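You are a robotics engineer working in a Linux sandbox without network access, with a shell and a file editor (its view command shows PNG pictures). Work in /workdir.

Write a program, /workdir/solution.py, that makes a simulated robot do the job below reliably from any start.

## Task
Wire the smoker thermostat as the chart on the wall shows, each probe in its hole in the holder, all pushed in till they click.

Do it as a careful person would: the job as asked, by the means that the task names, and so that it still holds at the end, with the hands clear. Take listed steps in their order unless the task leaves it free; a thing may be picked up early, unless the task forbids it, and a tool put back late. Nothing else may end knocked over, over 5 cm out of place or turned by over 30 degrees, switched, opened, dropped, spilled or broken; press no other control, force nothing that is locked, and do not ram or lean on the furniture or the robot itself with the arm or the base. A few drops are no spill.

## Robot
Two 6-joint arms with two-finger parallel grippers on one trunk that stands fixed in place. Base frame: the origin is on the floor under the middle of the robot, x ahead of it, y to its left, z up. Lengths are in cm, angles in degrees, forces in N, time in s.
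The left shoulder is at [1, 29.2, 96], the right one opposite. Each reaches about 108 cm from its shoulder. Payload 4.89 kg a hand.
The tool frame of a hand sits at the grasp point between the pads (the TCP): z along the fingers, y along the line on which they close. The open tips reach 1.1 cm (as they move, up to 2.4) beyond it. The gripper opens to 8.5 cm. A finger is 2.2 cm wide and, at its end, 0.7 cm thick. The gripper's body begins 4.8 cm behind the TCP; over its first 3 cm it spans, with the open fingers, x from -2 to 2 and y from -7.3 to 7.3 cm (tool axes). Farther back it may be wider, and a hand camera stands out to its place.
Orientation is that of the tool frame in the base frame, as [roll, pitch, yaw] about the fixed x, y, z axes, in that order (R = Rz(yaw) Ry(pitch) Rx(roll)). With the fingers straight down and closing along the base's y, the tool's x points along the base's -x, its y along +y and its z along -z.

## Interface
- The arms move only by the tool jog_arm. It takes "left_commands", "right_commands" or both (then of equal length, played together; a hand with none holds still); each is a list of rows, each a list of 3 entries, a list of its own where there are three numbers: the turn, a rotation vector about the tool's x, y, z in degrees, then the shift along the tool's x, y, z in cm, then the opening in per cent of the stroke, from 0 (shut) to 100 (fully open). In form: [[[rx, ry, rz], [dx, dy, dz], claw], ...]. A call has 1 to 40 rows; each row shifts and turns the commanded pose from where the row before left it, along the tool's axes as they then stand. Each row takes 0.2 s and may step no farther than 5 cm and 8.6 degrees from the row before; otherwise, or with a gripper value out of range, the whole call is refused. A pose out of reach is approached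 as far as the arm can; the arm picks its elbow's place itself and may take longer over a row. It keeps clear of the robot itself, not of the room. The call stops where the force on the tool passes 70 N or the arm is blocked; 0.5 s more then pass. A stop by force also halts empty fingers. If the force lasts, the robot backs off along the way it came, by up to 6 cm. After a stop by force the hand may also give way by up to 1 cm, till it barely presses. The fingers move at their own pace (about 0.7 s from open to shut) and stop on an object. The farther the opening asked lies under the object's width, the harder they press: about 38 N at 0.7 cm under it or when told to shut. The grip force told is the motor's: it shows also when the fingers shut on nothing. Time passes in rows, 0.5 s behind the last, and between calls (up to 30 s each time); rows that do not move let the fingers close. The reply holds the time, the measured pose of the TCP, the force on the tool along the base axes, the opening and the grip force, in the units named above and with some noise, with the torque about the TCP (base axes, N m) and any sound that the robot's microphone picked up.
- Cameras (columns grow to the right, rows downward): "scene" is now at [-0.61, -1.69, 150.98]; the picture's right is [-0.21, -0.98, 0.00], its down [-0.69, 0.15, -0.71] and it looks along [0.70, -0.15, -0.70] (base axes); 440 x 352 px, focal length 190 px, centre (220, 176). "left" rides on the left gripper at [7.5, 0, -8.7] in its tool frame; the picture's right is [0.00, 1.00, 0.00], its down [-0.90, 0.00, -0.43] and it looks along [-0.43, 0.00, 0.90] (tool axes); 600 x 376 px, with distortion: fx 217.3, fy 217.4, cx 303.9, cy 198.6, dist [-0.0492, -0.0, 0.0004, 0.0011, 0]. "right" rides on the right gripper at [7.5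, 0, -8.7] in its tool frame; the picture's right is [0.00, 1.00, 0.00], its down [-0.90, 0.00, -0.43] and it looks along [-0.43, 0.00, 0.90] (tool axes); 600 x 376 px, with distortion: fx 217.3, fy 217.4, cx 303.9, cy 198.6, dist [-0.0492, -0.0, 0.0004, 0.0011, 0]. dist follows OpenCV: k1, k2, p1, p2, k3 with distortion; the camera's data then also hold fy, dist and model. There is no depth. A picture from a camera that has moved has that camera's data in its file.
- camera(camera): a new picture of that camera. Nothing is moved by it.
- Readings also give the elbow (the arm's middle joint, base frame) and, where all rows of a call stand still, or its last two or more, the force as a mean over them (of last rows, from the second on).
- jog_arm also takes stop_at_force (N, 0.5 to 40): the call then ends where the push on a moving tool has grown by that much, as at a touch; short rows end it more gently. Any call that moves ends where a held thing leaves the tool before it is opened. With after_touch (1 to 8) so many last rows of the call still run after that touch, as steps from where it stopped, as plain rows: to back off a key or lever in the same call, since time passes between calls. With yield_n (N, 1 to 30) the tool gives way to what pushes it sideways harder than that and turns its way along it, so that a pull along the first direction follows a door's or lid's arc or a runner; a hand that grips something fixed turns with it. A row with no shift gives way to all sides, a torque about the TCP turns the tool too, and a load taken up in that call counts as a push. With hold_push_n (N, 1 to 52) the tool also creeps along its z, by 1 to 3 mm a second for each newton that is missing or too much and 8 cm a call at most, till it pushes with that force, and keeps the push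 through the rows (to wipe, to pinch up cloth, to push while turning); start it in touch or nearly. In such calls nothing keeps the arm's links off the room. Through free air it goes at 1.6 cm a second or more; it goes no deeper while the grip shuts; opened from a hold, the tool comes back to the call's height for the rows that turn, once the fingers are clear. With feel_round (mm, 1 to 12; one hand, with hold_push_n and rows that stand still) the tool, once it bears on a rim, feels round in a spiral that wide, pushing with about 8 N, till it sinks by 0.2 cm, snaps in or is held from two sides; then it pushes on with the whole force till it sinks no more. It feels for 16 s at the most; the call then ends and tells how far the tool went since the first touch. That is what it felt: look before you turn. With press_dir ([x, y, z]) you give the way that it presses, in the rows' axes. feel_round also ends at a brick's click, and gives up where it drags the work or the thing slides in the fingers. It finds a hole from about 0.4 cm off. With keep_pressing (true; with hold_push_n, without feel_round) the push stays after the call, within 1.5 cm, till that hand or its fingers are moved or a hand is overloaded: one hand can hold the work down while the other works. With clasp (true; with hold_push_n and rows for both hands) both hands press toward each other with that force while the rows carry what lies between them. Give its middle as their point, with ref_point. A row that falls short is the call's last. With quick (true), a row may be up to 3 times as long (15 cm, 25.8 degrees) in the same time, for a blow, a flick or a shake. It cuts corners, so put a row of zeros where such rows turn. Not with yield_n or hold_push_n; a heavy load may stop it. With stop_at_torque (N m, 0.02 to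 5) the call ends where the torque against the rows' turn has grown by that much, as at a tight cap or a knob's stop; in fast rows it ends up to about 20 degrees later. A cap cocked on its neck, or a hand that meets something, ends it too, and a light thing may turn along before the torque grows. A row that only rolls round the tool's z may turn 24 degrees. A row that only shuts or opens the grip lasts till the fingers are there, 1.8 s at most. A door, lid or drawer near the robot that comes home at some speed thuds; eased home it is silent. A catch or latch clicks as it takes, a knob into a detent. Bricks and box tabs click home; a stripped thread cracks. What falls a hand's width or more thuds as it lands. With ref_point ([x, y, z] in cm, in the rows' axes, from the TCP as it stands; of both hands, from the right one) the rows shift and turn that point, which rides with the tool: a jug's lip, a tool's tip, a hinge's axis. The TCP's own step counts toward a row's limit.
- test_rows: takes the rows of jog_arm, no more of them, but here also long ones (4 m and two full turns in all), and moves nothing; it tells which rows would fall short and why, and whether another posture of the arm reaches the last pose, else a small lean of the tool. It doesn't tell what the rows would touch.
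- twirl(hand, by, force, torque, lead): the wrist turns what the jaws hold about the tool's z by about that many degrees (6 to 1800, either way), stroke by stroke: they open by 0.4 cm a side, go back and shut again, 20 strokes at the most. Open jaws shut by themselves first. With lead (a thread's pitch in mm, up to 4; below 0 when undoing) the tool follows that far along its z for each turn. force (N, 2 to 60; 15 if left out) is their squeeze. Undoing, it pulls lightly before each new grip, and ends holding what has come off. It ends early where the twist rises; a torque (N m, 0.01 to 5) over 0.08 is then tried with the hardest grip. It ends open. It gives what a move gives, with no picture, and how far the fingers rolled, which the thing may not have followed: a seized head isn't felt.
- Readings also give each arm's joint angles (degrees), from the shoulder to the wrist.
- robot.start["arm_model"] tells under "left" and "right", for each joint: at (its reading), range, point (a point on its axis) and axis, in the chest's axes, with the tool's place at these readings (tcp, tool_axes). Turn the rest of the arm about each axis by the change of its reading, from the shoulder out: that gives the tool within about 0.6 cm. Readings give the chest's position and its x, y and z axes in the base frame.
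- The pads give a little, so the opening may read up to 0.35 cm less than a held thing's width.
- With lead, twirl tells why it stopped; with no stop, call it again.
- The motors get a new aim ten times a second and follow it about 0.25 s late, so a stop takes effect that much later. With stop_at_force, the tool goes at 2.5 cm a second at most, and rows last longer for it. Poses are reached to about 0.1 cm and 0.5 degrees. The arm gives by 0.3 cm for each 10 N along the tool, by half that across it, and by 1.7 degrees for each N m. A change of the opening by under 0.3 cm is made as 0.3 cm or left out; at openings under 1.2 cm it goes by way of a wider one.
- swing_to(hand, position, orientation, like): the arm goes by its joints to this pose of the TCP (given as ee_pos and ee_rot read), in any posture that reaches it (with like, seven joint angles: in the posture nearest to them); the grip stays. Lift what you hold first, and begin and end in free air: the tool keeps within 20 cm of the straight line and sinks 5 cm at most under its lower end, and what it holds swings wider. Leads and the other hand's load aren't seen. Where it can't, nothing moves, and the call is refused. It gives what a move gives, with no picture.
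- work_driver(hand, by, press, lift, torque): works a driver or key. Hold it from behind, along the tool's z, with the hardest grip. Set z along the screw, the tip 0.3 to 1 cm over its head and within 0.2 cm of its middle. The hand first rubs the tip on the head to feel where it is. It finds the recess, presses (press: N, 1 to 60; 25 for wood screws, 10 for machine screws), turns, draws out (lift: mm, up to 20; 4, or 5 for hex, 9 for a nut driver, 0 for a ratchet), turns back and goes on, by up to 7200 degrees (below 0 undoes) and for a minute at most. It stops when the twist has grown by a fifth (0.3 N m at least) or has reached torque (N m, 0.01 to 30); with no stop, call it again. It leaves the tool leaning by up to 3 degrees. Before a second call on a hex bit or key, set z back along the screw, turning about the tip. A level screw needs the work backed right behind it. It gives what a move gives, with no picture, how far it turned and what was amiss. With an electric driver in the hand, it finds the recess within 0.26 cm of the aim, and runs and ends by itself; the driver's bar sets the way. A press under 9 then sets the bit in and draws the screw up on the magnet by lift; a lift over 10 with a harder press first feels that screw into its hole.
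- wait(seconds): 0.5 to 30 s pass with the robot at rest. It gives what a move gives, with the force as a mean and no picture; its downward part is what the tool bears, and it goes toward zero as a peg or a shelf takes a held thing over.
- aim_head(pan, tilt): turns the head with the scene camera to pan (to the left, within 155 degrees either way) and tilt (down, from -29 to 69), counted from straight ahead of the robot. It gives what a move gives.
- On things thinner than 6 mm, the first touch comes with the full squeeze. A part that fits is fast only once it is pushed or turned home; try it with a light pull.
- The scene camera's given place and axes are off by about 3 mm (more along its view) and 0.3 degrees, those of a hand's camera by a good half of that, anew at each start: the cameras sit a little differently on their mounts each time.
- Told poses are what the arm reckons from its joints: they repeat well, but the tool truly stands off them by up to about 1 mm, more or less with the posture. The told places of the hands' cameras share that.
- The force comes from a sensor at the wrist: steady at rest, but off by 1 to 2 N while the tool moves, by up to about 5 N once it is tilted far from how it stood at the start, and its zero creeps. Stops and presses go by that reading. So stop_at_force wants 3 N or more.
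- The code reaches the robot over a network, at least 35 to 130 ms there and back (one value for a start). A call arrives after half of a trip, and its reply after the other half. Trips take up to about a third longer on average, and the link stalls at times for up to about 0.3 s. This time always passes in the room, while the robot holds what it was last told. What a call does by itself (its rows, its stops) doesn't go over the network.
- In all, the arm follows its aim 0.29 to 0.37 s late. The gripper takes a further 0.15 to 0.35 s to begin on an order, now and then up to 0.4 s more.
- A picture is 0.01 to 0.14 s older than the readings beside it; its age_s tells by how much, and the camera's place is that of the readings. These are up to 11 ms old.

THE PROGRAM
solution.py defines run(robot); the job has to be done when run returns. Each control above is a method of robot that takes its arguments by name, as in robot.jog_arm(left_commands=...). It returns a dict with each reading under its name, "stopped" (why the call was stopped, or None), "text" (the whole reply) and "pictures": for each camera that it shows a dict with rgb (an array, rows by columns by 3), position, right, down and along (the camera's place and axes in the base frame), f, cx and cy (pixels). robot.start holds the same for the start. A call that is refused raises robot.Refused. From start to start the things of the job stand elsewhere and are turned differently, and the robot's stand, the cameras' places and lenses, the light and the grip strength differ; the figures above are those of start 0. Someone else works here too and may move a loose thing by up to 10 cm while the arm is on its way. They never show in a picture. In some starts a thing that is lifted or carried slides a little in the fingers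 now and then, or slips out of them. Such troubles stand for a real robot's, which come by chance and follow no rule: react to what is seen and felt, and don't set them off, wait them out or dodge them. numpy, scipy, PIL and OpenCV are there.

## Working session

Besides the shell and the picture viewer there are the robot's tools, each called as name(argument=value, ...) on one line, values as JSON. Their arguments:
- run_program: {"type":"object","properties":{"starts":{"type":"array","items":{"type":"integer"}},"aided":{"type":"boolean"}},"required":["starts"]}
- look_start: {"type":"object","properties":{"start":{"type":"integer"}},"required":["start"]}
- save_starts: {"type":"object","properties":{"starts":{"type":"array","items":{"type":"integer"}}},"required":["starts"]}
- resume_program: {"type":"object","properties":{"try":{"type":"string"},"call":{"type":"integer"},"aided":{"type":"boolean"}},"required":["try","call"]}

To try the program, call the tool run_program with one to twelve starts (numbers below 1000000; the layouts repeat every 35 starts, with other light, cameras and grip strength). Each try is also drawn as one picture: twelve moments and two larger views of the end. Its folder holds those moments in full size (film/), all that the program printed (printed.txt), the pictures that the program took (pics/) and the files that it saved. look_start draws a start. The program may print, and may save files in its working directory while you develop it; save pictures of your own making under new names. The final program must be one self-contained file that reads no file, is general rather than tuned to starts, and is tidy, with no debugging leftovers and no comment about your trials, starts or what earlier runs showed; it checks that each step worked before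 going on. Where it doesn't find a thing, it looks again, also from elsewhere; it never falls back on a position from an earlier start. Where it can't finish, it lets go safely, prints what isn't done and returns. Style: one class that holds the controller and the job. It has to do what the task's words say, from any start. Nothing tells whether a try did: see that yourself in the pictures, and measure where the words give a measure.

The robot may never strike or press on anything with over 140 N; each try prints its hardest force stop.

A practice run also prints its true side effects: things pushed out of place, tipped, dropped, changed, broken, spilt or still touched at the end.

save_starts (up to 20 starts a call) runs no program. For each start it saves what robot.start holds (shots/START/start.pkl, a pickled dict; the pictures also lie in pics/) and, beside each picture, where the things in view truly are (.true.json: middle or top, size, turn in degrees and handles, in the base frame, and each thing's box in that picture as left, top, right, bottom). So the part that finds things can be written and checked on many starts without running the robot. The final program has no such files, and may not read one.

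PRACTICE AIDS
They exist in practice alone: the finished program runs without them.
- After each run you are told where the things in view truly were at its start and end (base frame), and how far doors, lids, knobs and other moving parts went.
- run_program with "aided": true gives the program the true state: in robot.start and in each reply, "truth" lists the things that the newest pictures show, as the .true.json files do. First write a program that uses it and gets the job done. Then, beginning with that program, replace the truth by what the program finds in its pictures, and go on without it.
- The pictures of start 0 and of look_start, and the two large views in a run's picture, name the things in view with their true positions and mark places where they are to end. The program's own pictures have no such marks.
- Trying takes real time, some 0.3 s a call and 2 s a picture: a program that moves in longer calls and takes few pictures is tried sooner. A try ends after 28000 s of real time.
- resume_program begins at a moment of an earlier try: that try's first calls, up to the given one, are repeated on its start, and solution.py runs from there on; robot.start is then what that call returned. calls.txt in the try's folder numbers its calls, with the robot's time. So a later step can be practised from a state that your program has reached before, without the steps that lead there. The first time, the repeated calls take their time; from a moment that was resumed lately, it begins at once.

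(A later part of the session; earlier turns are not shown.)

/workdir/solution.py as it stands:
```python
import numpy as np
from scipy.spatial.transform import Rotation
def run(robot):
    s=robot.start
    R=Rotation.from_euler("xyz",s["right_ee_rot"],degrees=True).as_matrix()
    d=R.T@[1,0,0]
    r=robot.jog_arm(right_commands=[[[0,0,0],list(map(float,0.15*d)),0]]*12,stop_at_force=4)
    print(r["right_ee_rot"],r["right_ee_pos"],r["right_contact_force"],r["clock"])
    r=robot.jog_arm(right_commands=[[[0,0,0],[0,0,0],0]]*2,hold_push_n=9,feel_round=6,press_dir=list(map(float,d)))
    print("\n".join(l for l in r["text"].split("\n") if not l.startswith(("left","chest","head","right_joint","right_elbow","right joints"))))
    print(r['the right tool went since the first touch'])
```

View /workdir/tmp/a.png

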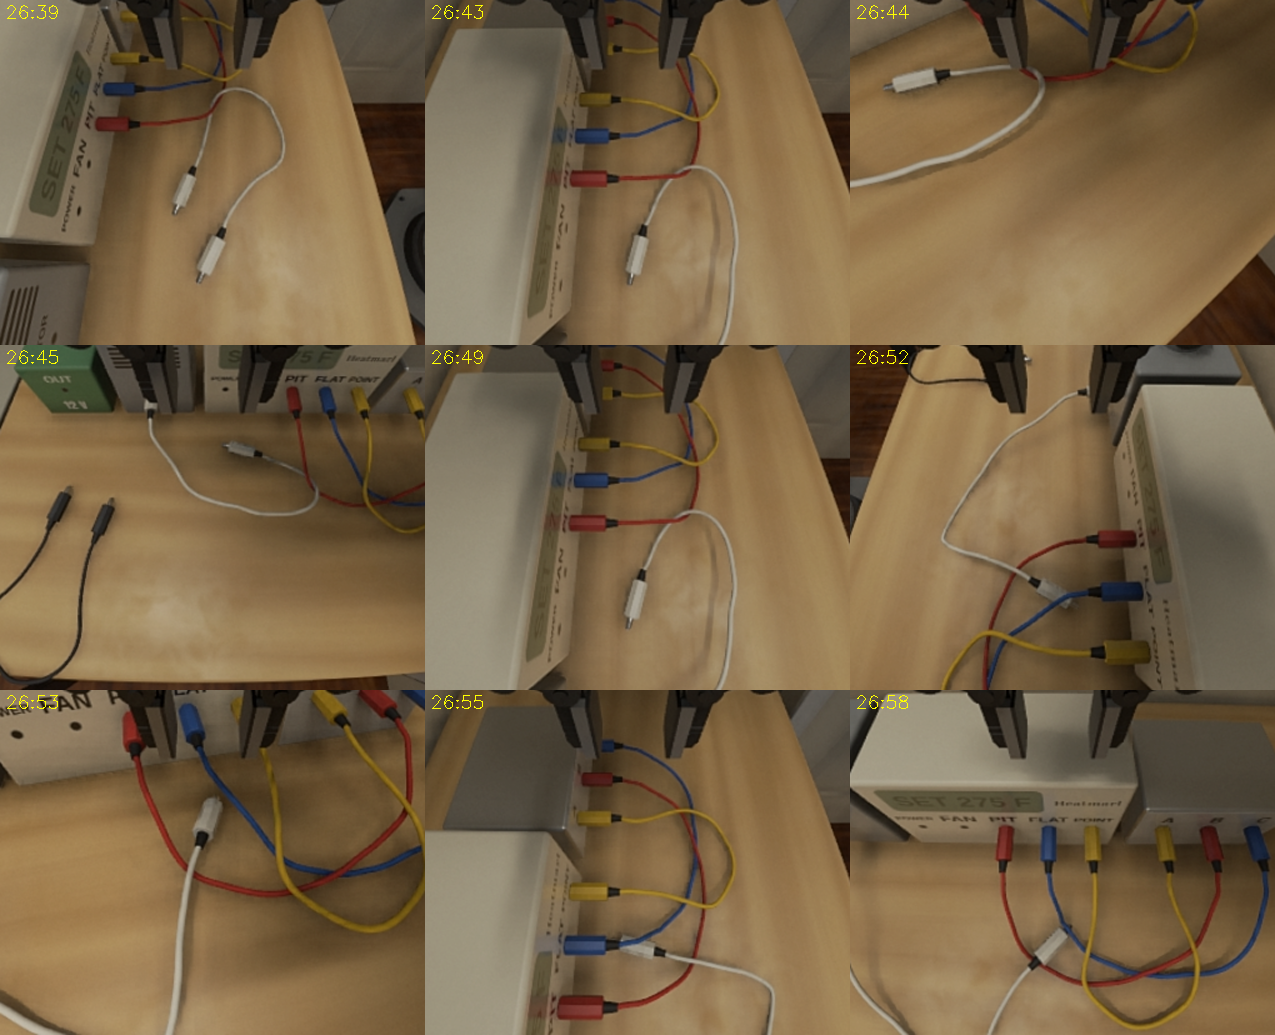

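```bash
cd /workdir && cat mk.sh && wc -l main.py && sed -n 1,330p main.py
```

```text
#!/bin/bash
cd /workdir; cat main.py tmp/dev.py > solution.py; python3 -c "import ast;ast.parse(open('solution.py').read())"
995 main.py
"""Wire the smoker thermostat as the chart on the wall shows.

Lengths are in cm, angles in degrees, forces in N. Once the row of devices is found, all
geometry is in the bench frame: its origin lies on the bench top under the PIT socket,
x points into the sockets, y to the left and z up.
"""
from itertools import product
from types import SimpleNamespace

import cv2
import numpy as np
from scipy.optimize import least_squares
from scipy.spatial.transform import Rotation


class ThermostatWiring:
    # The wall chart: each lead's thermostat socket and its other socket, in working order.
    CHART = {"blue": ("FLAT", "HOLDER C"), "red": ("PIT", "HOLDER B"), "yellow": ("POINT", "HOLDER A"),
             "white": ("FAN", "BLOWER"), "black": ("POWER", "BATTERY")}

    # The sockets: place along the row of devices, and length of the pin that each one takes.
    BARREL, JACK, PROBE = 1.0, 1.4, 5.0
    SOCKETS = {"BATTERY": (26.0, BARREL), "BLOWER": (15.8, BARREL), "POWER": (7.6, BARREL), "FAN": (3.8, BARREL),
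               "PIT": (0.0, JACK), "FLAT": (-3.8, JACK), "POINT": (-7.6, JACK),
               "HOLDER A": (-14.1, PROBE), "HOLDER B": (-18.3, PROBE), "HOLDER C": (-22.5, PROBE)}
    SOCKET_HEIGHT = 5.0
    BENCH_HEIGHT = 74.0

    # Where the two ends of a lead may wait, to the right of all sockets, as (x, y, heading).
    SIDING = (-5.5, -31.5, -25.0), (-6.5, -26.5, -10.0)

    # Fixed things to keep clear of, each as its lowest and highest corner.
    DEVICES = [((0, 21.7, 0), (9.7, 30.2, 8.5)), ((0, 11.3, 0), (12, 20.2, 12)), ((3, 13, 0), (9, 18.5, 16)),
               ((0, -10, 0), (13, 10, 12)), ((0, -24.8, 0), (9.7, -11.8, 8.5))]
    BENCH = ((-26.3, -53, -9), (20.5, 35.3, 9))
    DOORWAY = [((-199, -99, -99), (99, -56, 199)), ((-199, -99, -99), (-38, -44, 199))]
    ROOM = DOORWAY + [((21.5, -99, -99), (99, 99, 199)), ((-45, 39, 0), (22, 99, 5))]

    # The arm's thickness at twelve places from the elbow to the wrist and at the last two joints.
    ARM_RADII = np.array([7.0, *[5.2] * 8, 7.6, 8.2, 8.2, 6.0, 6.0])
    ARM_MARGIN = 1.0

    # A lead's end, measured from the middle of its handle: boot, handle and pin in a line.
    HANDLE, HANDLE_RADIUS, BOOT, BOOT_RADIUS, CABLE_RADIUS = 1.5, 0.68, 1.0, 0.36, 0.19

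    PROBE_SIGN = 0.065      # least contrast of a probe's rod against the wood

    # The gripper.
    STROKE, FINGER_REACH = 8.5, 2.46
    TILTS = 15.0, 8.0       # forward leans of the fingers with which a plug can be pushed in
    GRIP_BACK = 0.25        # the pads sit this far behind the handle's middle
    CAMERA = np.array([7.5, 0.0, -8.7])
    HOVER, CARRY, CLEAR, CRUISE = 7.0, 9.0, 15.5, 21.0

    # Forces at which a move ends: in transit, at a touch, trying a pin, and pushing a plug home.
    GUARD, TOUCH, POKE, PUSH = 6.0, 5.0, 9.0, 30.0

    # Where to try the pin (y, z): first on the plain front over the socket, then round its expected place.
    SEARCH = [(0, 1.2), (0, 0), (0.3, 0), (-0.3, 0), (0.15, 0.26), (-0.15, 0.26), (-0.15, -0.26), (0.15, -0.26),
              (0.55, 0), (-0.55, 0), (0, 0.52), (0, -0.52), (0, 0.8)]

    def __init__(self, robot):
        self.robot = robot
        self.state = robot.start
        self.arms = robot.start["arm_model"]
        self.chest = np.array(robot.start["chest position"]), np.array(robot.start["chest axes"]).T
        self.origin, self.axes = np.array([0.0, 0.0, self.BENCH_HEIGHT]), np.eye(3)
        self.aim = {hand: self.pose(hand) for hand in self.arms}
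        self.opening = dict.fromkeys(self.arms, self.STROKE)
        self.socket_shifts = []
        self.working = None
        self.seated, self.doubtful = set(), set()
        self.clicked = False
        self.random = np.random.default_rng(0)

    # ------------------------------------------------------------------ moving

    @staticmethod
    def attitude(heading, tilt):
        """Fingers down and leaning by tilt toward the heading, with the hand camera trailing."""
        return Rotation.from_euler("yz", [180 - tilt, heading], degrees=True).as_matrix()

    @staticmethod
    def heading_of(rotation):
        return np.degrees(np.arctan2(-rotation[0, 1], rotation[1, 1]))

    @staticmethod
    def direction(heading, pitch=0.0):
        heading, pitch = np.radians([heading, pitch])
        return np.array([np.cos(heading) * np.cos(pitch), np.sin(heading) * np.cos(pitch), np.sin(pitch)])

    @staticmethod
    def wrap(angle):
        return (angle + 180.0) % 360.0 - 180.0

    def pose(self, hand):
        turn = Rotation.from_euler("xyz", self.state[hand + "_ee_rot"], degrees=True).as_matrix()
        return (np.array(self.state[hand + "_ee_pos"]) - self.origin) @ self.axes, self.axes.T @ turn

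    def jog(self, hand, steps, **options):
        """Play (turn, shift) steps with the present opening; tells whether they ran to their end."""
        claw = 100 * self.opening[hand] / self.STROKE
        rows = [[list(map(float, turn)), list(map(float, shift)), claw] for turn, shift in steps]
        for first in range(0, len(rows), 40):
            self.state = self.robot.jog_arm(**{hand + "_commands": rows[first:first + 40]}, **options)
            heard = str(self.state.get("heard"))
            self.clicked |= "snap" in heard or "click" in heard
            # A snagged cable may have loosened any plug that is in.
            if "pop" in heard or self.state["stopped"] and options.get("stop_at_force") in (None, self.GUARD):
                self.doubtful |= self.seated
            if self.state["stopped"]:
                self.aim[hand] = self.pose(hand)
                return False
        return True

    def move(self, hand, position, rotation=None, guard=None, step=3.0):
        """Go straight, swerving only to keep the arm off the door frame; a guard ends it at that force."""
        start, frame = self.aim[hand]
        rotation = frame if rotation is None else rotation
        turn = Rotation.from_matrix(frame.T @ rotation).as_rotvec(degrees=True)
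        count = int(max(np.linalg.norm(position - start) / step, np.linalg.norm(turn) / (4 if guard else 7))) + 1
        steps, last, swerve = [], start, np.zeros(3)
        for point in np.linspace(start, position, count + 1)[1:]:
            turned = frame @ Rotation.from_rotvec(turn / count, degrees=True).as_matrix()
            posture = self.posture(hand, point + swerve, turned)
            if posture:
                lack = self.ARM_MARGIN - self.arm_clearance(posture[1], self.DOORWAY)
                swerve[1] = max(0.0, swerve[1] + np.clip(1.3 * lack, -1.5, 1.5))
            steps.append((turn / count, frame.T @ (point + swerve - last)))
            last, frame = point + swerve, turned
        if not self.jog(hand, steps, **({"stop_at_force": guard} if guard else {})):
            return False
        # The pose told scatters round the commanded one, so the aim follows it only in part.
        reached, frame = self.pose(hand)
        miss, twist = reached - position, Rotation.from_matrix(frame @ rotation.T).as_rotvec()
        gain = 0.3 if np.linalg.norm(miss) < 0.25 and np.linalg.norm(twist) < 0.02 else 1.0
        self.aim[hand] = position + gain * miss, Rotation.from_rotvec(gain * twist).as_matrix() @ rotation
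        return np.linalg.norm(miss) < 1.0 + swerve[1]

    def shift(self, hand, by, **options):
        return self.move(hand, self.aim[hand][0] + by, **options)

    def set_opening(self, hand, opening):
        if opening != self.opening[hand]:
            self.opening[hand] = opening
            self.jog(hand, [(np.zeros(3), np.zeros(3))])

    def rise(self, hand):
        """Take the hand up, and a little away from the devices, till it is over them."""
        for _ in range(4):
            x, _, z = self.aim[hand][0]
            if z > self.CLEAR - 1:
                return
            if not self.shift(hand, [np.clip(-4.5 - x, -2, 0), 0, self.CLEAR - z], guard=self.GUARD):
                self.give_way(hand)

    def give_way(self, hand):
        """Follow the pull of a cable that has caught on the hand, as far as there is room."""
        pull = np.array(self.state[hand + "_contact_force"]) @ self.axes * [1, 1, 0]
        position, rotation = self.aim[hand]
        if np.linalg.norm(pull) > 1.5:
            position = position + 2 * pull / np.linalg.norm(pull)
            if self.hand_clearance(position, rotation, self.state[hand + "_opening"]) > 0.3:
                self.move(hand, position, guard=self.GUARD)

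    def travel(self, hand, position, rotation):
        """Take the empty hand to a pose, going over the devices and with the other hand out of the way."""
        if self.working not in (None, hand):
            self.park(self.working)
        self.working = hand
        self.rise(hand)
        start, frame = self.aim[hand]
        above = np.array([position[0], position[1], max(position[2], self.CLEAR)])
        headings = self.heading_of(frame), self.heading_of(rotation)
        if np.ptp(headings) > 170:
            self.move(hand, (start + above) / 2, self.attitude(np.mean(headings), 5))
        if not self.move(hand, above, rotation):
            return False
        return above[2] == position[2] or self.move(hand, position, guard=self.TOUCH)

    def park(self, hand):
        self.rise(hand)
        place = np.array([50.0, 32.0, 107.0] if hand == "left" else [42.0, -32.0, 109.0])
        self.move(hand, (place - self.origin) @ self.axes, self.attitude(0, 0))
        self.working = None

    # ------------------------------------------------------------------ reach and clearance

    def chain(self, hand, angles):
        """The tool's pose, and a point on each joint's axis and that axis, in the chest's frame."""
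        arm = self.arms[hand]
        points, axes = np.array(arm["point"]), np.array(arm["axis"])
        turns = Rotation.from_rotvec(axes * (angles - arm["at"])[:, None], degrees=True).as_matrix()
        frame, offset = np.eye(3), np.zeros(3)
        for joint, turn in enumerate(turns):
            point = points[joint].copy()
            points[joint], axes[joint] = frame @ point + offset, frame @ axes[joint]
            offset, frame = offset + frame @ (point - turn @ point), frame @ turn
        return frame @ arm["tcp"] + offset, frame @ np.transpose(arm["tool_axes"]), points, axes

    def posture(self, hand, position, rotation):
        """Joint angles and joint places for a pose, or None if the arm doesn't reach it with ease."""
        chest, chest_axes = self.chest
        goal = (self.axes @ position + self.origin - chest) @ chest_axes
        goal_frame = chest_axes.T @ self.axes @ rotation
        heading = self.heading_of(goal_frame)
        angles = np.array([10.0, 40.0, 0.0, 80.0, 125.0, 90.0, 10 + (heading if hand == "left" else -heading)])
        for _ in range(25):
            tool, frame, points, axes = self.chain(hand, angles)
            error = np.r_[goal - tool, 30 * Rotation.from_matrix(goal_frame @ frame.T).as_rotvec()]
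            if np.linalg.norm(error) < 0.1:
                low, high = np.transpose(self.arms[hand]["range"])
                if angles[3] < 22 or np.any((low < high) & ((angles < low + 4) | (angles > high - 4))):
                    return None
                return angles, (points @ chest_axes.T + chest - self.origin) @ self.axes
            jacobian = np.vstack([np.cross(axes, tool - points).T, 30 * axes.T])
            change = np.degrees(np.linalg.solve(jacobian.T @ jacobian + 0.5 * np.eye(7), jacobian.T @ error))
            angles = angles + change * min(1.0, 20 / np.abs(change).max())
        return None

    def outline(self, z, opening):
        """Half the gripper's size along the tool's x and y at the tool's z."""
        levels, gap = [-24, -14, -8.5, -7.8, -5.5, -3, -1.4, 0.5, self.FINGER_REACH], opening / 2
        return (np.interp(z, levels, [5, 4, 3.8, 2, 2, 1.9, 1.4, 1.1, 1.1]),
                np.interp(z, levels, [5, 4, 6.3, *[6.3 + gap / 4] * 2, gap + 3.8, gap + 1.9, gap + 1.2, gap + 0.7]))

    def hull(self, opening):
        """Points on the gripper and its camera, in the tool's frame."""
        z = np.r_[np.linspace(self.FINGER_REACH, -9, 13), -11, -14, -19, -24]
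        deep, wide = self.outline(z, opening)
        sides = [np.c_[i * deep, j * wide, z] for i, j in product((-1, 0, 1), (-1, -0.5, 0, 0.5, 1))]
        return np.vstack([*sides, list(product((6, 10), (-2.5, 2.5), (-7.5, -13)))])

    @staticmethod
    def distance(points, boxes):
        """Each point's distance from the nearest box, below zero inside one."""
        low, high = np.transpose(np.array(boxes, float), (1, 0, 2))
        out = np.maximum(low - points[:, None], points[:, None] - high)
        return (np.linalg.norm(np.maximum(out, 0), axis=2) + np.minimum(out.max(2), 0)).min(1)

    def seated_plugs(self):
        return [((-4.5, y - 0.7, 4.2), (0, y + 0.7, 5.7)) for y, _ in map(self.SOCKETS.get, self.seated)]

    def hand_clearance(self, position, rotation, opening):
        points = self.hull(opening) @ rotation.T + position
        return self.distance(points, self.DEVICES + self.ROOM + self.seated_plugs()).min()

    def arm_clearance(self, joints, boxes):
        links = np.vstack([np.linspace(joints[3], joints[4], 12), joints[5:]])
        return (self.distance(links, boxes) - self.ARM_RADII).min()

    def arm_cost(self, hand, position, rotation):
        """How strained the arm is at a pose; infinite if it is out of reach or too near the room."""
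        posture = self.posture(hand, position, rotation)
        room = self.arm_clearance(posture[1], self.ROOM + self.DEVICES) if posture else 0.0
        if room < self.ARM_MARGIN + 0.3:
            return np.inf
        return max(0.0, 3.0 - room) + max(0.0, 50 - posture[0][3]) / 8

    # ------------------------------------------------------------------ pictures

    def look(self, hand):
        """A picture of the hand's camera, with the camera's and the tool's pose in the bench frame."""
        picture = self.robot.camera(camera=hand)["pictures"][hand]
        return SimpleNamespace(
            log=np.log(cv2.GaussianBlur(picture["rgb"].astype(np.float32), (0, 0), 0.7) + 6),
            eye=(picture["position"] - self.origin) @ self.axes,
            frame=np.array([picture["right"], picture["down"], picture["along"]]) @ self.axes,
            lens=np.array([[picture["f"], 0, picture["cx"]], [0, picture.get("fy", picture["f"]), picture["cy"]],
                           [0, 0, 1.0]]),
            dist=np.array(picture.get("dist", np.zeros(5)), float), tool=self.pose(hand),
            opening=self.state[hand + "_opening"])

    @staticmethod
    def project(view, points):
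        x, y, z = np.moveaxis((points - view.eye) @ view.frame.T, -1, 0)
        x, y = x / np.maximum(z, 1e-3), y / np.maximum(z, 1e-3)
        k1, k2, p1, p2, k3 = view.dist
        r = np.minimum(x * x + y * y, 5.0)
        scale = 1 + r * (k1 + r * (k2 + r * k3))
        x, y = x * scale + 2 * p1 * x * y + p2 * (r + 2 * x * x), y * scale + p1 * (r + 2 * y * y) + 2 * p2 * x * y
        return x * view.lens[0, 0] + view.lens[0, 2], y * view.lens[1, 1] + view.lens[1, 2]

    @staticmethod
    def rays(view, u, v):
        flat = cv2.undistortPoints(np.c_[u, v].astype(float)[:, None], view.lens, view.dist)[:, 0]
        rays = np.c_[flat, np.ones(len(flat))] @ view.frame
        return rays / np.linalg.norm(rays, axis=1, keepdims=True)

    def sample(self, view, layer, points):
        """A picture layer's values at a two-dimensional array of points."""
        u, v = self.project(view, points)
        return cv2.remap(layer, u.astype(np.float32), v.astype(np.float32), cv2.INTER_LINEAR)

    def visible(self, view, points):
        """Which points lie in the picture and not behind the gripper."""
        u, v = self.project(view, points)
        seen = (u > 1) & (v > 1) & (u < view.log.shape[1] - 2) & (v < view.log.shape[0] - 2)
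        position, rotation = view.tool
        eye, sight = (view.eye - position) @ rotation, (points - view.eye) @ rotation
        for plane in (2.0, 1.1, 0.0, -1.1):
            share = (plane - eye[0]) / np.minimum(sight[..., 0], -1e-6)
            y, z = np.abs(eye[1] + share * sight[..., 1]), eye[2] + share * sight[..., 2]
            deep, wide = self.outline(z, view.opening)
            gap = (y < view.opening / 2 - 0.25) & (z > -3.6)
            seen &= (share > 1) | (z > self.FINGER_REACH + 0.3) | (y > wide + 0.4) | (deep < plane) | gap
        return seen

    @staticmethod
    def raster(x, y, z):
        return np.squeeze(np.stack(np.meshgrid(x, y, z, indexing="ij"), -1))

    def open_bench(self, view, screens):
        """The pixels that show the bench top or what is on it, rather than the gripper or one of the screens."""
        rows, columns = np.indices(view.log.shape[:2])
        rays = self.rays(view, columns.ravel(), rows.ravel())
        points = view.eye + rays * (view.eye[2] - self.HANDLE_RADIUS) / np.maximum(-rays[:, 2:], 1e-3)
        seen = self.visible(view, points) & (self.distance(points, [self.BENCH]) < 0)
        for low, high in screens:
            planes = (np.array([np.subtract(low, 0.25), np.add(high, 0.25)])[:, None] - view.eye) / (rays + 1e-9)
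            seen &= planes.min(0).max(1) > planes.max(0).min(1)
        return seen.reshape(rows.shape).astype(np.float32)

    def classify(self, view, with_seated=False):
        """Add to the view how much each pixel looks like each lead, judged against the wood round it."""
        view.bench = self.open_bench(view, self.DEVICES + ([] if with_seated else self.seated_plugs()))
        red, green, blue = np.moveaxis(view.log, -1, 0)
        features = np.dstack([red - green, blue - green, view.log.max(2)])
        off = features - np.median(features[view.bench > 0], axis=0)
        wood = view.bench * (np.abs(off[..., 0]) < 0.09) * (np.abs(off[..., 1] + 0.03) < 0.15) * (off[..., 2] > -1.5)
```

```bash
cd /workdir && sed -n 330,680p main.py
```

```text
        wood = view.bench * (np.abs(off[..., 0]) < 0.09) * (np.abs(off[..., 1] + 0.03) < 0.15) * (off[..., 2] > -1.5)
        near = cv2.GaussianBlur(off * wood[..., None], (0, 0), 9) / (cv2.GaussianBlur(wood, (0, 0), 9) + 1e-4)[..., None]
        a, b, light = np.moveaxis(off - near, -1, 0)

        def ramp(value, low, high):
            return np.clip((value - low) / (high - low), 0, 1).astype(np.float32) * view.bench

        plain = ramp(a, -0.45, -0.33) * ramp(a, 0.2, 0.08) * ramp(b, 0.68, 0.54) * ramp(b, -0.25, -0.1)
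        view.grey = np.clip(b, -0.1, 0.4).astype(np.float32) * plain
        view.dark = plain * ramp(light, -0.3, -0.75)
        sheen = ramp(b - a, 0.28, 0.4) * cv2.morphologyEx(view.dark, cv2.MORPH_CLOSE, np.ones((9, 9)))
        view.paint = {"red": ramp(a, 0.12, 0.5), "blue": ramp(b - a, 0.6, 1.1), "yellow": ramp(b, -0.1, -0.42),
                      "white": plain * ramp(b - a, 0.14, 0.42) * ramp(light, -0.35, -0.12),
                      "black": np.maximum(view.dark * ramp(b - a, 0.03, 0.25), sheen)}
        view.clutter = np.max(list(view.paint.values()), axis=0)
        return view

    @staticmethod
    def foreign(view, colour):
        """How much each pixel looks like a coloured lead other than this one."""
        return np.max([view.paint[other] for other in ("red", "blue", "yellow") if other != colour], axis=0)

    def unveiled(self, view, colour):
        """A colour's layer, filled in from round about where another lead hides what is under it."""
        bare = 1 - cv2.dilate((self.foreign(view, colour) > 0.4).astype(np.float32), np.ones((3, 3)))
        around = cv2.GaussianBlur(view.paint[colour] * bare, (0, 0), 3) / (cv2.GaussianBlur(bare, (0, 0), 3) + 1e-2)
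        return np.where(bare > 0, view.paint[colour], around)

    # ------------------------------------------------------------------ finding the sockets

    def find_battery(self, view):
        """The middle of the green battery's lower front edge, or None."""
        red, green, blue = np.moveaxis(view.log, -1, 0)
        mask = ((green - red > 0.03) & (green - blue > 0.2) & (green > 3.3)).astype(np.uint8)
        count, labels, stats, _ = cv2.connectedComponentsWithStats(cv2.morphologyEx(mask, cv2.MORPH_OPEN, np.ones((3, 3))))
        blobs = [labels == label for label in range(1, count) if stats[label, cv2.CC_STAT_AREA] > 150]
        for blob in sorted(blobs, key=lambda blob: -np.mean((green - red)[blob])):
            rays = self.rays(view, *np.nonzero(blob)[::-1])
            if rays[:, 2].max() > -0.1:
                continue
            foot, top = (view.eye + rays * (height - view.eye[2]) / rays[:, 2:] for height in (0.0, 8.5))
            front, back = np.percentile(foot[:, 0], 0.5), np.percentile(top[:, 0], 99.5)
            right, left = np.percentile(foot[foot[:, 0] < front + 2, 1], [1, 99])
            if 6.0 < left - right < 11 and 5.0 < back - front < 13:
                return np.array([front, (left + right) / 2, 0.0])
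        return None

    def find_holes(self, view):
        """Rays to the dark round spots on the device fronts."""
        scale = 20
        face = self.raster(0.0, np.arange(-30, 34, 1 / scale), self.SOCKET_HEIGHT + np.arange(-3.5, 3.5, 1 / scale))
        light = cv2.GaussianBlur(self.sample(view, view.log[..., 1], face), (0, 0), 0.1 * scale)
        turns = np.radians(np.arange(0, 360, 30))
        ring = [np.roll(light, np.round(0.7 * scale * np.array([np.cos(t), np.sin(t)])).astype(int), (0, 1)) for t in turns]
        spot = np.min(ring, axis=0) - light - (np.max(ring, axis=0) - np.min(ring, axis=0)) / 2
        clear = cv2.erode(self.visible(view, face).astype(np.uint8), np.ones((19, 19)), borderValue=0)
        holes = []
        for i, j in np.argwhere((spot == cv2.dilate(spot, np.ones((21, 21)))) & (spot > 0.08) & (clear > 0)):
            patch = np.s_[i - 9:i + 10, j - 9:j + 10]
            depth = light[patch].max() - light[patch]
            weight = np.maximum(depth - depth[9, 9] / 2, 0)
            holes.append(np.tensordot(weight, face[patch]) / weight.sum() - view.eye)
        return np.reshape([hole / np.linalg.norm(hole) for hole in holes], (-1, 3))

    def socket_place(self, name):
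        return np.array([0.0, self.SOCKETS[name][0], self.SOCKET_HEIGHT])

    def fit_sockets(self, views):
        """Shift and turn of the row of sockets that explain the holes in the views, or None."""
        sockets = np.array([self.socket_place(name) for name in self.SOCKETS])
        found = [(view.eye, ray) for view in views for ray in self.find_holes(view)]
        if len(found) < 6:
            return None
        eyes, rays = map(np.array, zip(*found))

        def misses(guess):
            turn = Rotation.from_euler("z", guess[3], degrees=True).as_matrix()
            along = rays @ turn
            start = (eyes - guess[:3]) @ turn
            gaps = (start - along * start[:, :1] / along[:, :1])[:, None, 1:] - sockets[:, 1:]
            return gaps[np.arange(len(gaps)), np.linalg.norm(gaps, axis=2).argmin(1)]

        guess = min(((0.3 * x, 0.3 * y, 0, 0) for x, y in product(range(-8, 9), range(-6, 7))),
                    key=lambda guess: np.minimum(np.linalg.norm(misses(guess), axis=1), 0.7).sum())
        guess = least_squares(lambda guess: misses(guess).ravel(), guess, loss="cauchy", f_scale=0.08).x
        matched = np.linalg.norm(misses(guess), axis=1) < 0.2
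        return guess if matched.sum() >= 6 and abs(guess[2]) < 0.8 else None

    def socket_views(self, hand, back):
        self.set_opening(hand, self.STROKE)
        for y in (21.0, 6.0) if hand == "left" else (-2.0, -16.0):
            if self.travel(hand, np.array([-back, y, 10.5]), self.attitude(0, 28)):
                yield self.look(hand)

    def reframe(self, change):
        """Shift the bench frame by x and y and turn it by the last entry of the change."""
        self.origin = self.origin + self.axes @ [change[0], change[1], 0]
        self.axes = self.axes @ Rotation.from_euler("z", change[-1], degrees=True).as_matrix()
        self.aim = {hand: self.pose(hand) for hand in self.arms}

    def locate(self):
        """Set the bench frame: roughly by the green battery, then by the sockets themselves."""
        for x, y in ((58, 8), (54, 22), (54, -4), (45, 10)):
            self.travel("left", np.array([x, y, self.BENCH_HEIGHT + 27]) - self.origin, self.attitude(0, 25))
            battery = self.find_battery(self.look("left"))
            if battery is None:
                continue
            self.reframe(battery - [0, self.SOCKETS["BATTERY"][0], 0])
            fit = self.fit_sockets(self.socket_views("left", 11.0))
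            if fit is None:
                continue
            self.reframe(fit)
            # The other hand's camera errs in its own way, so the mean of the two is the better guess.
            fit = self.fit_sockets(self.socket_views("right", 9.0))
            if fit is not None:
                self.reframe(fit / 2)
            return
        raise RuntimeError("the sockets were not found")

    # ------------------------------------------------------------------ finding the ends of a lead

    def spot_ends(self, view, colour, centre, reach):
        """Rough places and headings of that colour's handles within reach of the centre."""
        scale = 6
        x = np.arange(max(centre[0] - reach - 4, -33), min(centre[0] + reach + 4, 21), 1 / scale)
        y = np.arange(max(centre[1] - reach - 4, -56), min(centre[1] + reach + 4, 46), 1 / scale)
        bench = self.raster(x, y, self.HANDLE_RADIUS)
        paint, dark = (self.sample(view, layer, bench) for layer in (self.unveiled(view, colour), view.dark))
        dx, dy = np.mgrid[-4 * scale:4 * scale + 1, -4 * scale:4 * scale + 1] / scale
        scores = []
        for heading in range(0, 360, 10):
            cos, sin, _ = self.direction(heading)
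            along, across = dx * cos + dy * sin, np.abs(dy * cos - dx * sin)

            def band(first, last, inner, outer):
                inside = (along > first) & (along < last) & (across >= inner) & (across < outer)
                return inside / inside.sum()

            body = (band(-1.4, 1.4, 0, 0.55) - 0.8 * band(-1.4, 1.4, 0.95, 1.4) - 0.25 * band(1.9, 3.0, 0, 0.5)
                    + 0.15 * band(-3.8, -2.7, 0, 0.25))
            boot = 0.3 * band(-2.4, -1.6, 0, 0.3) - 0.15 * band(1.6, 2.4, 0, 0.3)
            scores.append(cv2.filter2D(paint, -1, body) + cv2.filter2D(dark, -1, boot))
        best, headings = np.max(scores, axis=0), 10.0 * np.argmax(scores, axis=0)
        flat = bench.reshape(-1, 3)
        free = (self.distance(flat, self.DEVICES) > 0.3) & (np.linalg.norm(flat[:, :2] - centre[:2], axis=1) < reach)
        best *= (free & (self.distance(flat, [self.BENCH]) < 0)).reshape(best.shape)
        peaks = np.argwhere((best == cv2.dilate(best, np.ones((13, 13)))) & (best > 0.45))
        return [SimpleNamespace(colour=colour, place=bench[i, j], heading=self.wrap(headings[i, j]), pitch=0.0)
                for i, j in sorted(peaks, key=lambda peak: -best[tuple(peak)])[:4]]

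    def cover(self, eye, rays, place, axis, blur):
        """How far the handle, the boot and the start of the cable each fill the pixels with these rays."""
        cos = rays @ axis
        sin = np.sqrt(np.maximum(1 - cos ** 2, 1e-4))
        across = np.abs(np.cross(rays, axis) @ (eye - place)) / sin
        along = ((eye - place) @ axis - cos * (rays @ (eye - place))) / sin

        def rod(first, last, radius):
            cap = np.abs(cos) * np.sqrt(np.maximum(radius ** 2 - across ** 2, 1e-3))
            past = np.abs(along - sin * (first + last) / 2) - sin * (last - first) / 2 - cap
            return (1 - np.tanh((across - radius) / blur)) * (1 - np.tanh(past / blur)) / 4

        rear = -self.HANDLE - self.BOOT
        handle, boot = rod(-self.HANDLE, self.HANDLE, self.HANDLE_RADIUS), rod(rear, -self.HANDLE, self.BOOT_RADIUS)
        cable = rod(rear - 0.8, rear, self.CABLE_RADIUS)
        if (eye - place) @ axis < -self.HANDLE:
            return handle * (1 - boot) * (1 - cable), boot * (1 - cable), cable
        return handle, boot * (1 - handle), cable * (1 - boot) * (1 - handle)

    def refine(self, end, views):
        """Fit the end's outline to the views; with one view it is taken to lie flat."""
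        patches = []
        for view in views:
            depth = np.linalg.norm(end.place - view.eye)
            (u, v), radius = self.project(view, end.place), int(4.0 * view.lens[0, 0] / depth)
            rows, columns = np.mgrid[-radius:radius + 1, -radius:radius + 1].reshape(2, -1) + [[int(v)], [int(u)]]
            rays = self.rays(view, columns, rows)
            wanted = np.sum(self.cover(view.eye, rays, end.place, self.direction(end.heading), 0.45), axis=0) > 0.03
            wanted &= view.bench[rows.clip(0, len(view.bench) - 1), columns.clip(0, len(view.bench.T) - 1)] > 0
            pixels = rows[wanted], columns[wanted]
            patches.append((view.eye, rays[wanted], self.unveiled(view, end.colour)[pixels], view.dark[pixels],
                            1.2 * depth / view.lens[0, 0]))
        stiffness = 100.0 if len(views) == 1 else 0.5

        def misfit(guess):
            errors = [stiffness * np.array([4 * (guess[2] - self.HANDLE_RADIUS), guess[4] / 4])]
            for eye, rays, paint, dark, blur in patches:
                handle, boot, cable = self.cover(eye, rays, guess[:3], self.direction(*guess[3:]), blur)
                if end.colour == "black":
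                    errors.append(handle + boot + cable - paint)
                else:
                    errors += [handle + cable - paint, 0.5 * (boot - dark) * (1 - handle)]
            return np.concatenate(errors)

        fit = least_squares(misfit, [*end.place, end.heading, end.pitch], x_scale=[1, 1, 1, 20, 20], max_nfev=20).x
        match = 1.0
        for eye, rays, paint, _, blur in patches:
            handle, boot, cable = self.cover(eye, rays, fit[:3], self.direction(*fit[3:]), blur)
            inside, outside = handle > 0.7, handle + boot + cable < 0.05
            match = min(match, paint[inside].mean() - paint[outside].mean() if inside.sum() > 40 and outside.any() else 0.0)
        if len(views) == 1:
            fit[2], fit[4] = self.HANDLE_RADIUS, 0.0
        end = SimpleNamespace(colour=end.colour, place=fit[:3], heading=self.wrap(fit[3]), pitch=fit[4], match=match)
        end.long_pin = self.long_pin(views[-1], end)
        return end

    def long_pin(self, view, end):
        """How clearly a probe's thin grey rod stands out ahead of the handle."""
        along, across = np.linspace(3.2, 6.0, 12)[:, None, None], np.array([-0.6, 0.0, 0.6])[:, None]
        best = 0.0
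        for heading in end.heading + np.arange(-8, 9):
            points = end.place + along * self.direction(heading, end.pitch) + across * self.direction(heading + 90)
            right, middle, left = self.sample(view, view.grey, points).T
            best = max(best, np.percentile(middle - np.minimum(left, right), 30))
        return best

    def find_ends(self, views, colour, centre, reach):
        ends = []
        for end in self.spot_ends(views[-1], colour, centre, reach):
            end = self.refine(end, views)
            if end.match > 0.5 and all(np.linalg.norm(end.place - other.place) > 1.2 for other in ends):
                ends.append(end)
        return sorted(ends, key=lambda end: -end.match)

    def trace_cable(self, view, end):
        """Places and headings along the cable behind an end, a centimetre apart."""
        place = end.place - (self.HANDLE + self.BOOT) * self.direction(end.heading)
        heading, trace = end.heading, []
        bends = np.arange(-30, 31, 5)
        for count in range(14):
            place[2] = max(self.CABLE_RADIUS, self.HANDLE_RADIUS - 0.15 * (count + 1))
            ways = np.array([-self.direction(heading + bend) for bend in bends])
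            ahead = place + ways[:, None] * np.linspace(0.4, 1.6, 5)[:, None]
            fit = self.sample(view, view.paint[end.colour], ahead).mean(1)
            best = np.argmax(fit - np.abs(bends) / 300)
            if fit[best] < 0.15:
                break
            place, heading = place + ways[best], self.wrap(heading + bends[best])
            trace.append((place.copy(), heading))
        return trace

    def survey(self, hand, x, y):
        self.travel(hand, np.array([x, y, self.CRUISE]), self.attitude(0, 3))
        return self.classify(self.look(hand))

    def look_down(self, hand, place):
        """A picture from straight above a place, in which cables that hang show where they are."""
        eye = np.array([min(place[0], -5.0), place[1], self.CRUISE + 7])
        poses = [(eye - rotation @ self.CAMERA, rotation) for rotation in (self.attitude(turn, 5) for turn in (0, 90, -90))]
        costs = [self.arm_cost(hand, *pose) + 9 * (pose[0][0] > 0) for pose in poses]
        self.travel(hand, *poses[np.argmin(np.add(costs, [0, 1, 1]))])
        return self.look(hand)

    def nearer_hand(self, y):
        return "left" if y + self.origin[1] > -4 else "right"

    def search(self, colour, count):
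        """Look from one place after another till that many loose ends of the lead are in view."""
        middle = np.mean([self.SOCKETS[name][0] for name in self.CHART[colour]])
        best = None, []
        for x, y in ((-12, middle), (-3, middle - 14), (-17, middle + 13), (-17, middle - 8), (-3, middle + 20)):
            y = np.clip(y, -26, 34)
            view = self.survey(self.nearer_hand(y), x, y)
            ends = self.find_ends([view], colour, np.array([x, y]), 34)[:count]
            best = max(best, (view, ends), key=lambda found: len(found[1]))
            if len(ends) == count:
                break
        return best

    # ------------------------------------------------------------------ choosing a grip

    def share(self, view, layer, place, heading, along, across):
        """A picture layer's mean over a patch of bench that is given along and across a heading."""
        points = (np.array([place[0], place[1], 0.4]) + np.reshape(along, (-1, 1, 1)) * self.direction(heading)
                  + np.reshape(across, (-1, 1)) * self.direction(heading + 90))
        return np.mean(self.sample(view, layer, points))

    def grips(self, view, end):
        """Ways to take an end by its handle or cable, each with what speaks against it.

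        The fingers come down at entry, along the end's axis, and slide from there to their place:
        that sweeps aside a cable which crosses the handle.
        """
        handle = end.place - self.GRIP_BACK * self.direction(end.heading, end.pitch)
        holds = [(handle, end.heading, 0.0, skew, 0.0) for skew in (0, -15, 15, -40, 40)]
        holds += [(handle, end.heading, 0.0, 0, entry) for entry in (-2.5, -4.5, 3.0)]
        holds += [(place, heading, 3.5 + count, skew, 0.0) for skew in (0, -45, 45)
                  for count, (place, heading) in enumerate(self.trace_cable(view, end)) if count % 2]
        pad, foreign = np.linspace(-1.3, 1.3, 11), self.foreign(view, end.colour)
        for (place, heading, behind, skew, entry), opening in product(holds, (2.2, 3.0, 4.2)):
            if not 2.2 + abs(skew) / 21 * (not behind) <= opening <= 3.0 + abs(skew) / 30:
                continue
            reach = self.CABLE_RADIUS if behind else self.HANDLE_RADIUS
            swept = np.linspace(min(reach + 0.35 + abs(skew) / 40, opening / 2), opening / 2 + 0.9, 6)
            landing, crowd = (self.share(view, view.clutter, place, heading + skew, pad + at, np.r_[-swept, swept])
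                              for at in (entry, 0.0))
            landing += self.share(view, foreign, place, heading + skew, pad + entry, np.linspace(-1, 1, 9))
            for flip, tilt in product((0, 180), (3.0,) if behind else (*self.TILTS, 0.0, -12.0, 30.0)):
                rotation = self.attitude(heading + skew + flip, tilt)
                lowest = self.FINGER_REACH * rotation[2, 2] - 1.1 * abs(rotation[2, 0])
                depth = max((place[2] + lowest - 0.06) / rotation[2, 2], 1.6)
                direct = not (end.pitch or behind or flip) and tilt in self.TILTS and abs(skew) < 20
                detour = 0 if direct else 8 + 2 * bool(behind) + 0.15 * behind + flip / 180
                detour += abs(tilt - self.TILTS[0]) / 12
                yield SimpleNamespace(
                    end=end, place=place, behind=behind, flip=flip, tilt=tilt, opening=opening, direct=direct,
                    heading=self.wrap(heading + skew + flip), rotation=rotation, position=place - depth * rotation[:, 2],
                    entry=entry * self.direction(heading),
                    cost=detour + abs(skew) / 15 + abs(entry) / 4 + 0.5 * abs(opening - 3) + 20 * landing + 10 * crowd)

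    def plan(self, view, choices, daring, hands):
        """The best grip for any of the (end, socket, cost) choices that an arm can carry out, or None."""
        options = []
        for end, socket, cost in choices:
            for grip in self.grips(view, end):
                grip.socket = socket
                grip.cost += cost / (1 + daring) + daring * self.random.random()
                options.append(grip)
        at_socket = {(hand, socket, tilt): self.arm_cost(hand, *self.seat_pose(socket, tilt))
                     for hand, (_, socket, _), tilt in product(hands, choices, self.TILTS)}
        best = None
        for grip in sorted(options, key=lambda grip: grip.cost):
            if best and grip.cost >= best.cost:
                break
            path = [grip.position + grip.entry + [0, 0, height] for height in np.linspace(0, self.HOVER, 4)]
            room = min(self.hand_clearance(position, grip.rotation, grip.opening) for position in [grip.position, *path])
            if room < 0.3:
                continue
            for hand in hands:
                cost = grip.cost + max(0.0, 1.0 - room) + 0.7 * (hand != self.working)
                cost += max(self.arm_cost(hand, grip.position + [0, 0, height], grip.rotation) for height in (0, 13))
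                direct = grip.direct and np.isfinite(at_socket[hand, grip.socket, grip.tilt])
                cost += at_socket[hand, grip.socket, grip.tilt] if direct else 8 * grip.direct
                if cost < (best.cost if best else np.inf):
                    best = SimpleNamespace(**{**vars(grip), "hand": hand, "cost": cost, "direct": direct})
        return best

    def choices(self, ends, sockets):
        """Each end with its socket and a cost: for a long way, and for laying its cable over the other end."""
        if len(sockets) == 1:
            pairs = product(ends, sockets)
        elif self.SOCKETS[sockets[1]][1] != self.PROBE:
            pairs = zip(sorted(ends, key=lambda end: end.place[1]), sockets)
        elif len(ends) == 2:
            pairs = zip(sorted(ends, key=lambda end: end.long_pin), sockets)
        else:
            pairs = [(end, sockets[int(end.long_pin > self.PROBE_SIGN)]) for end in ends]
        choices, pairs = [], list(pairs)
        for end, socket in pairs:
            y, goal, gap = end.place[1], self.SOCKETS[socket][0], np.inf
            for other, other_socket in pairs:
```

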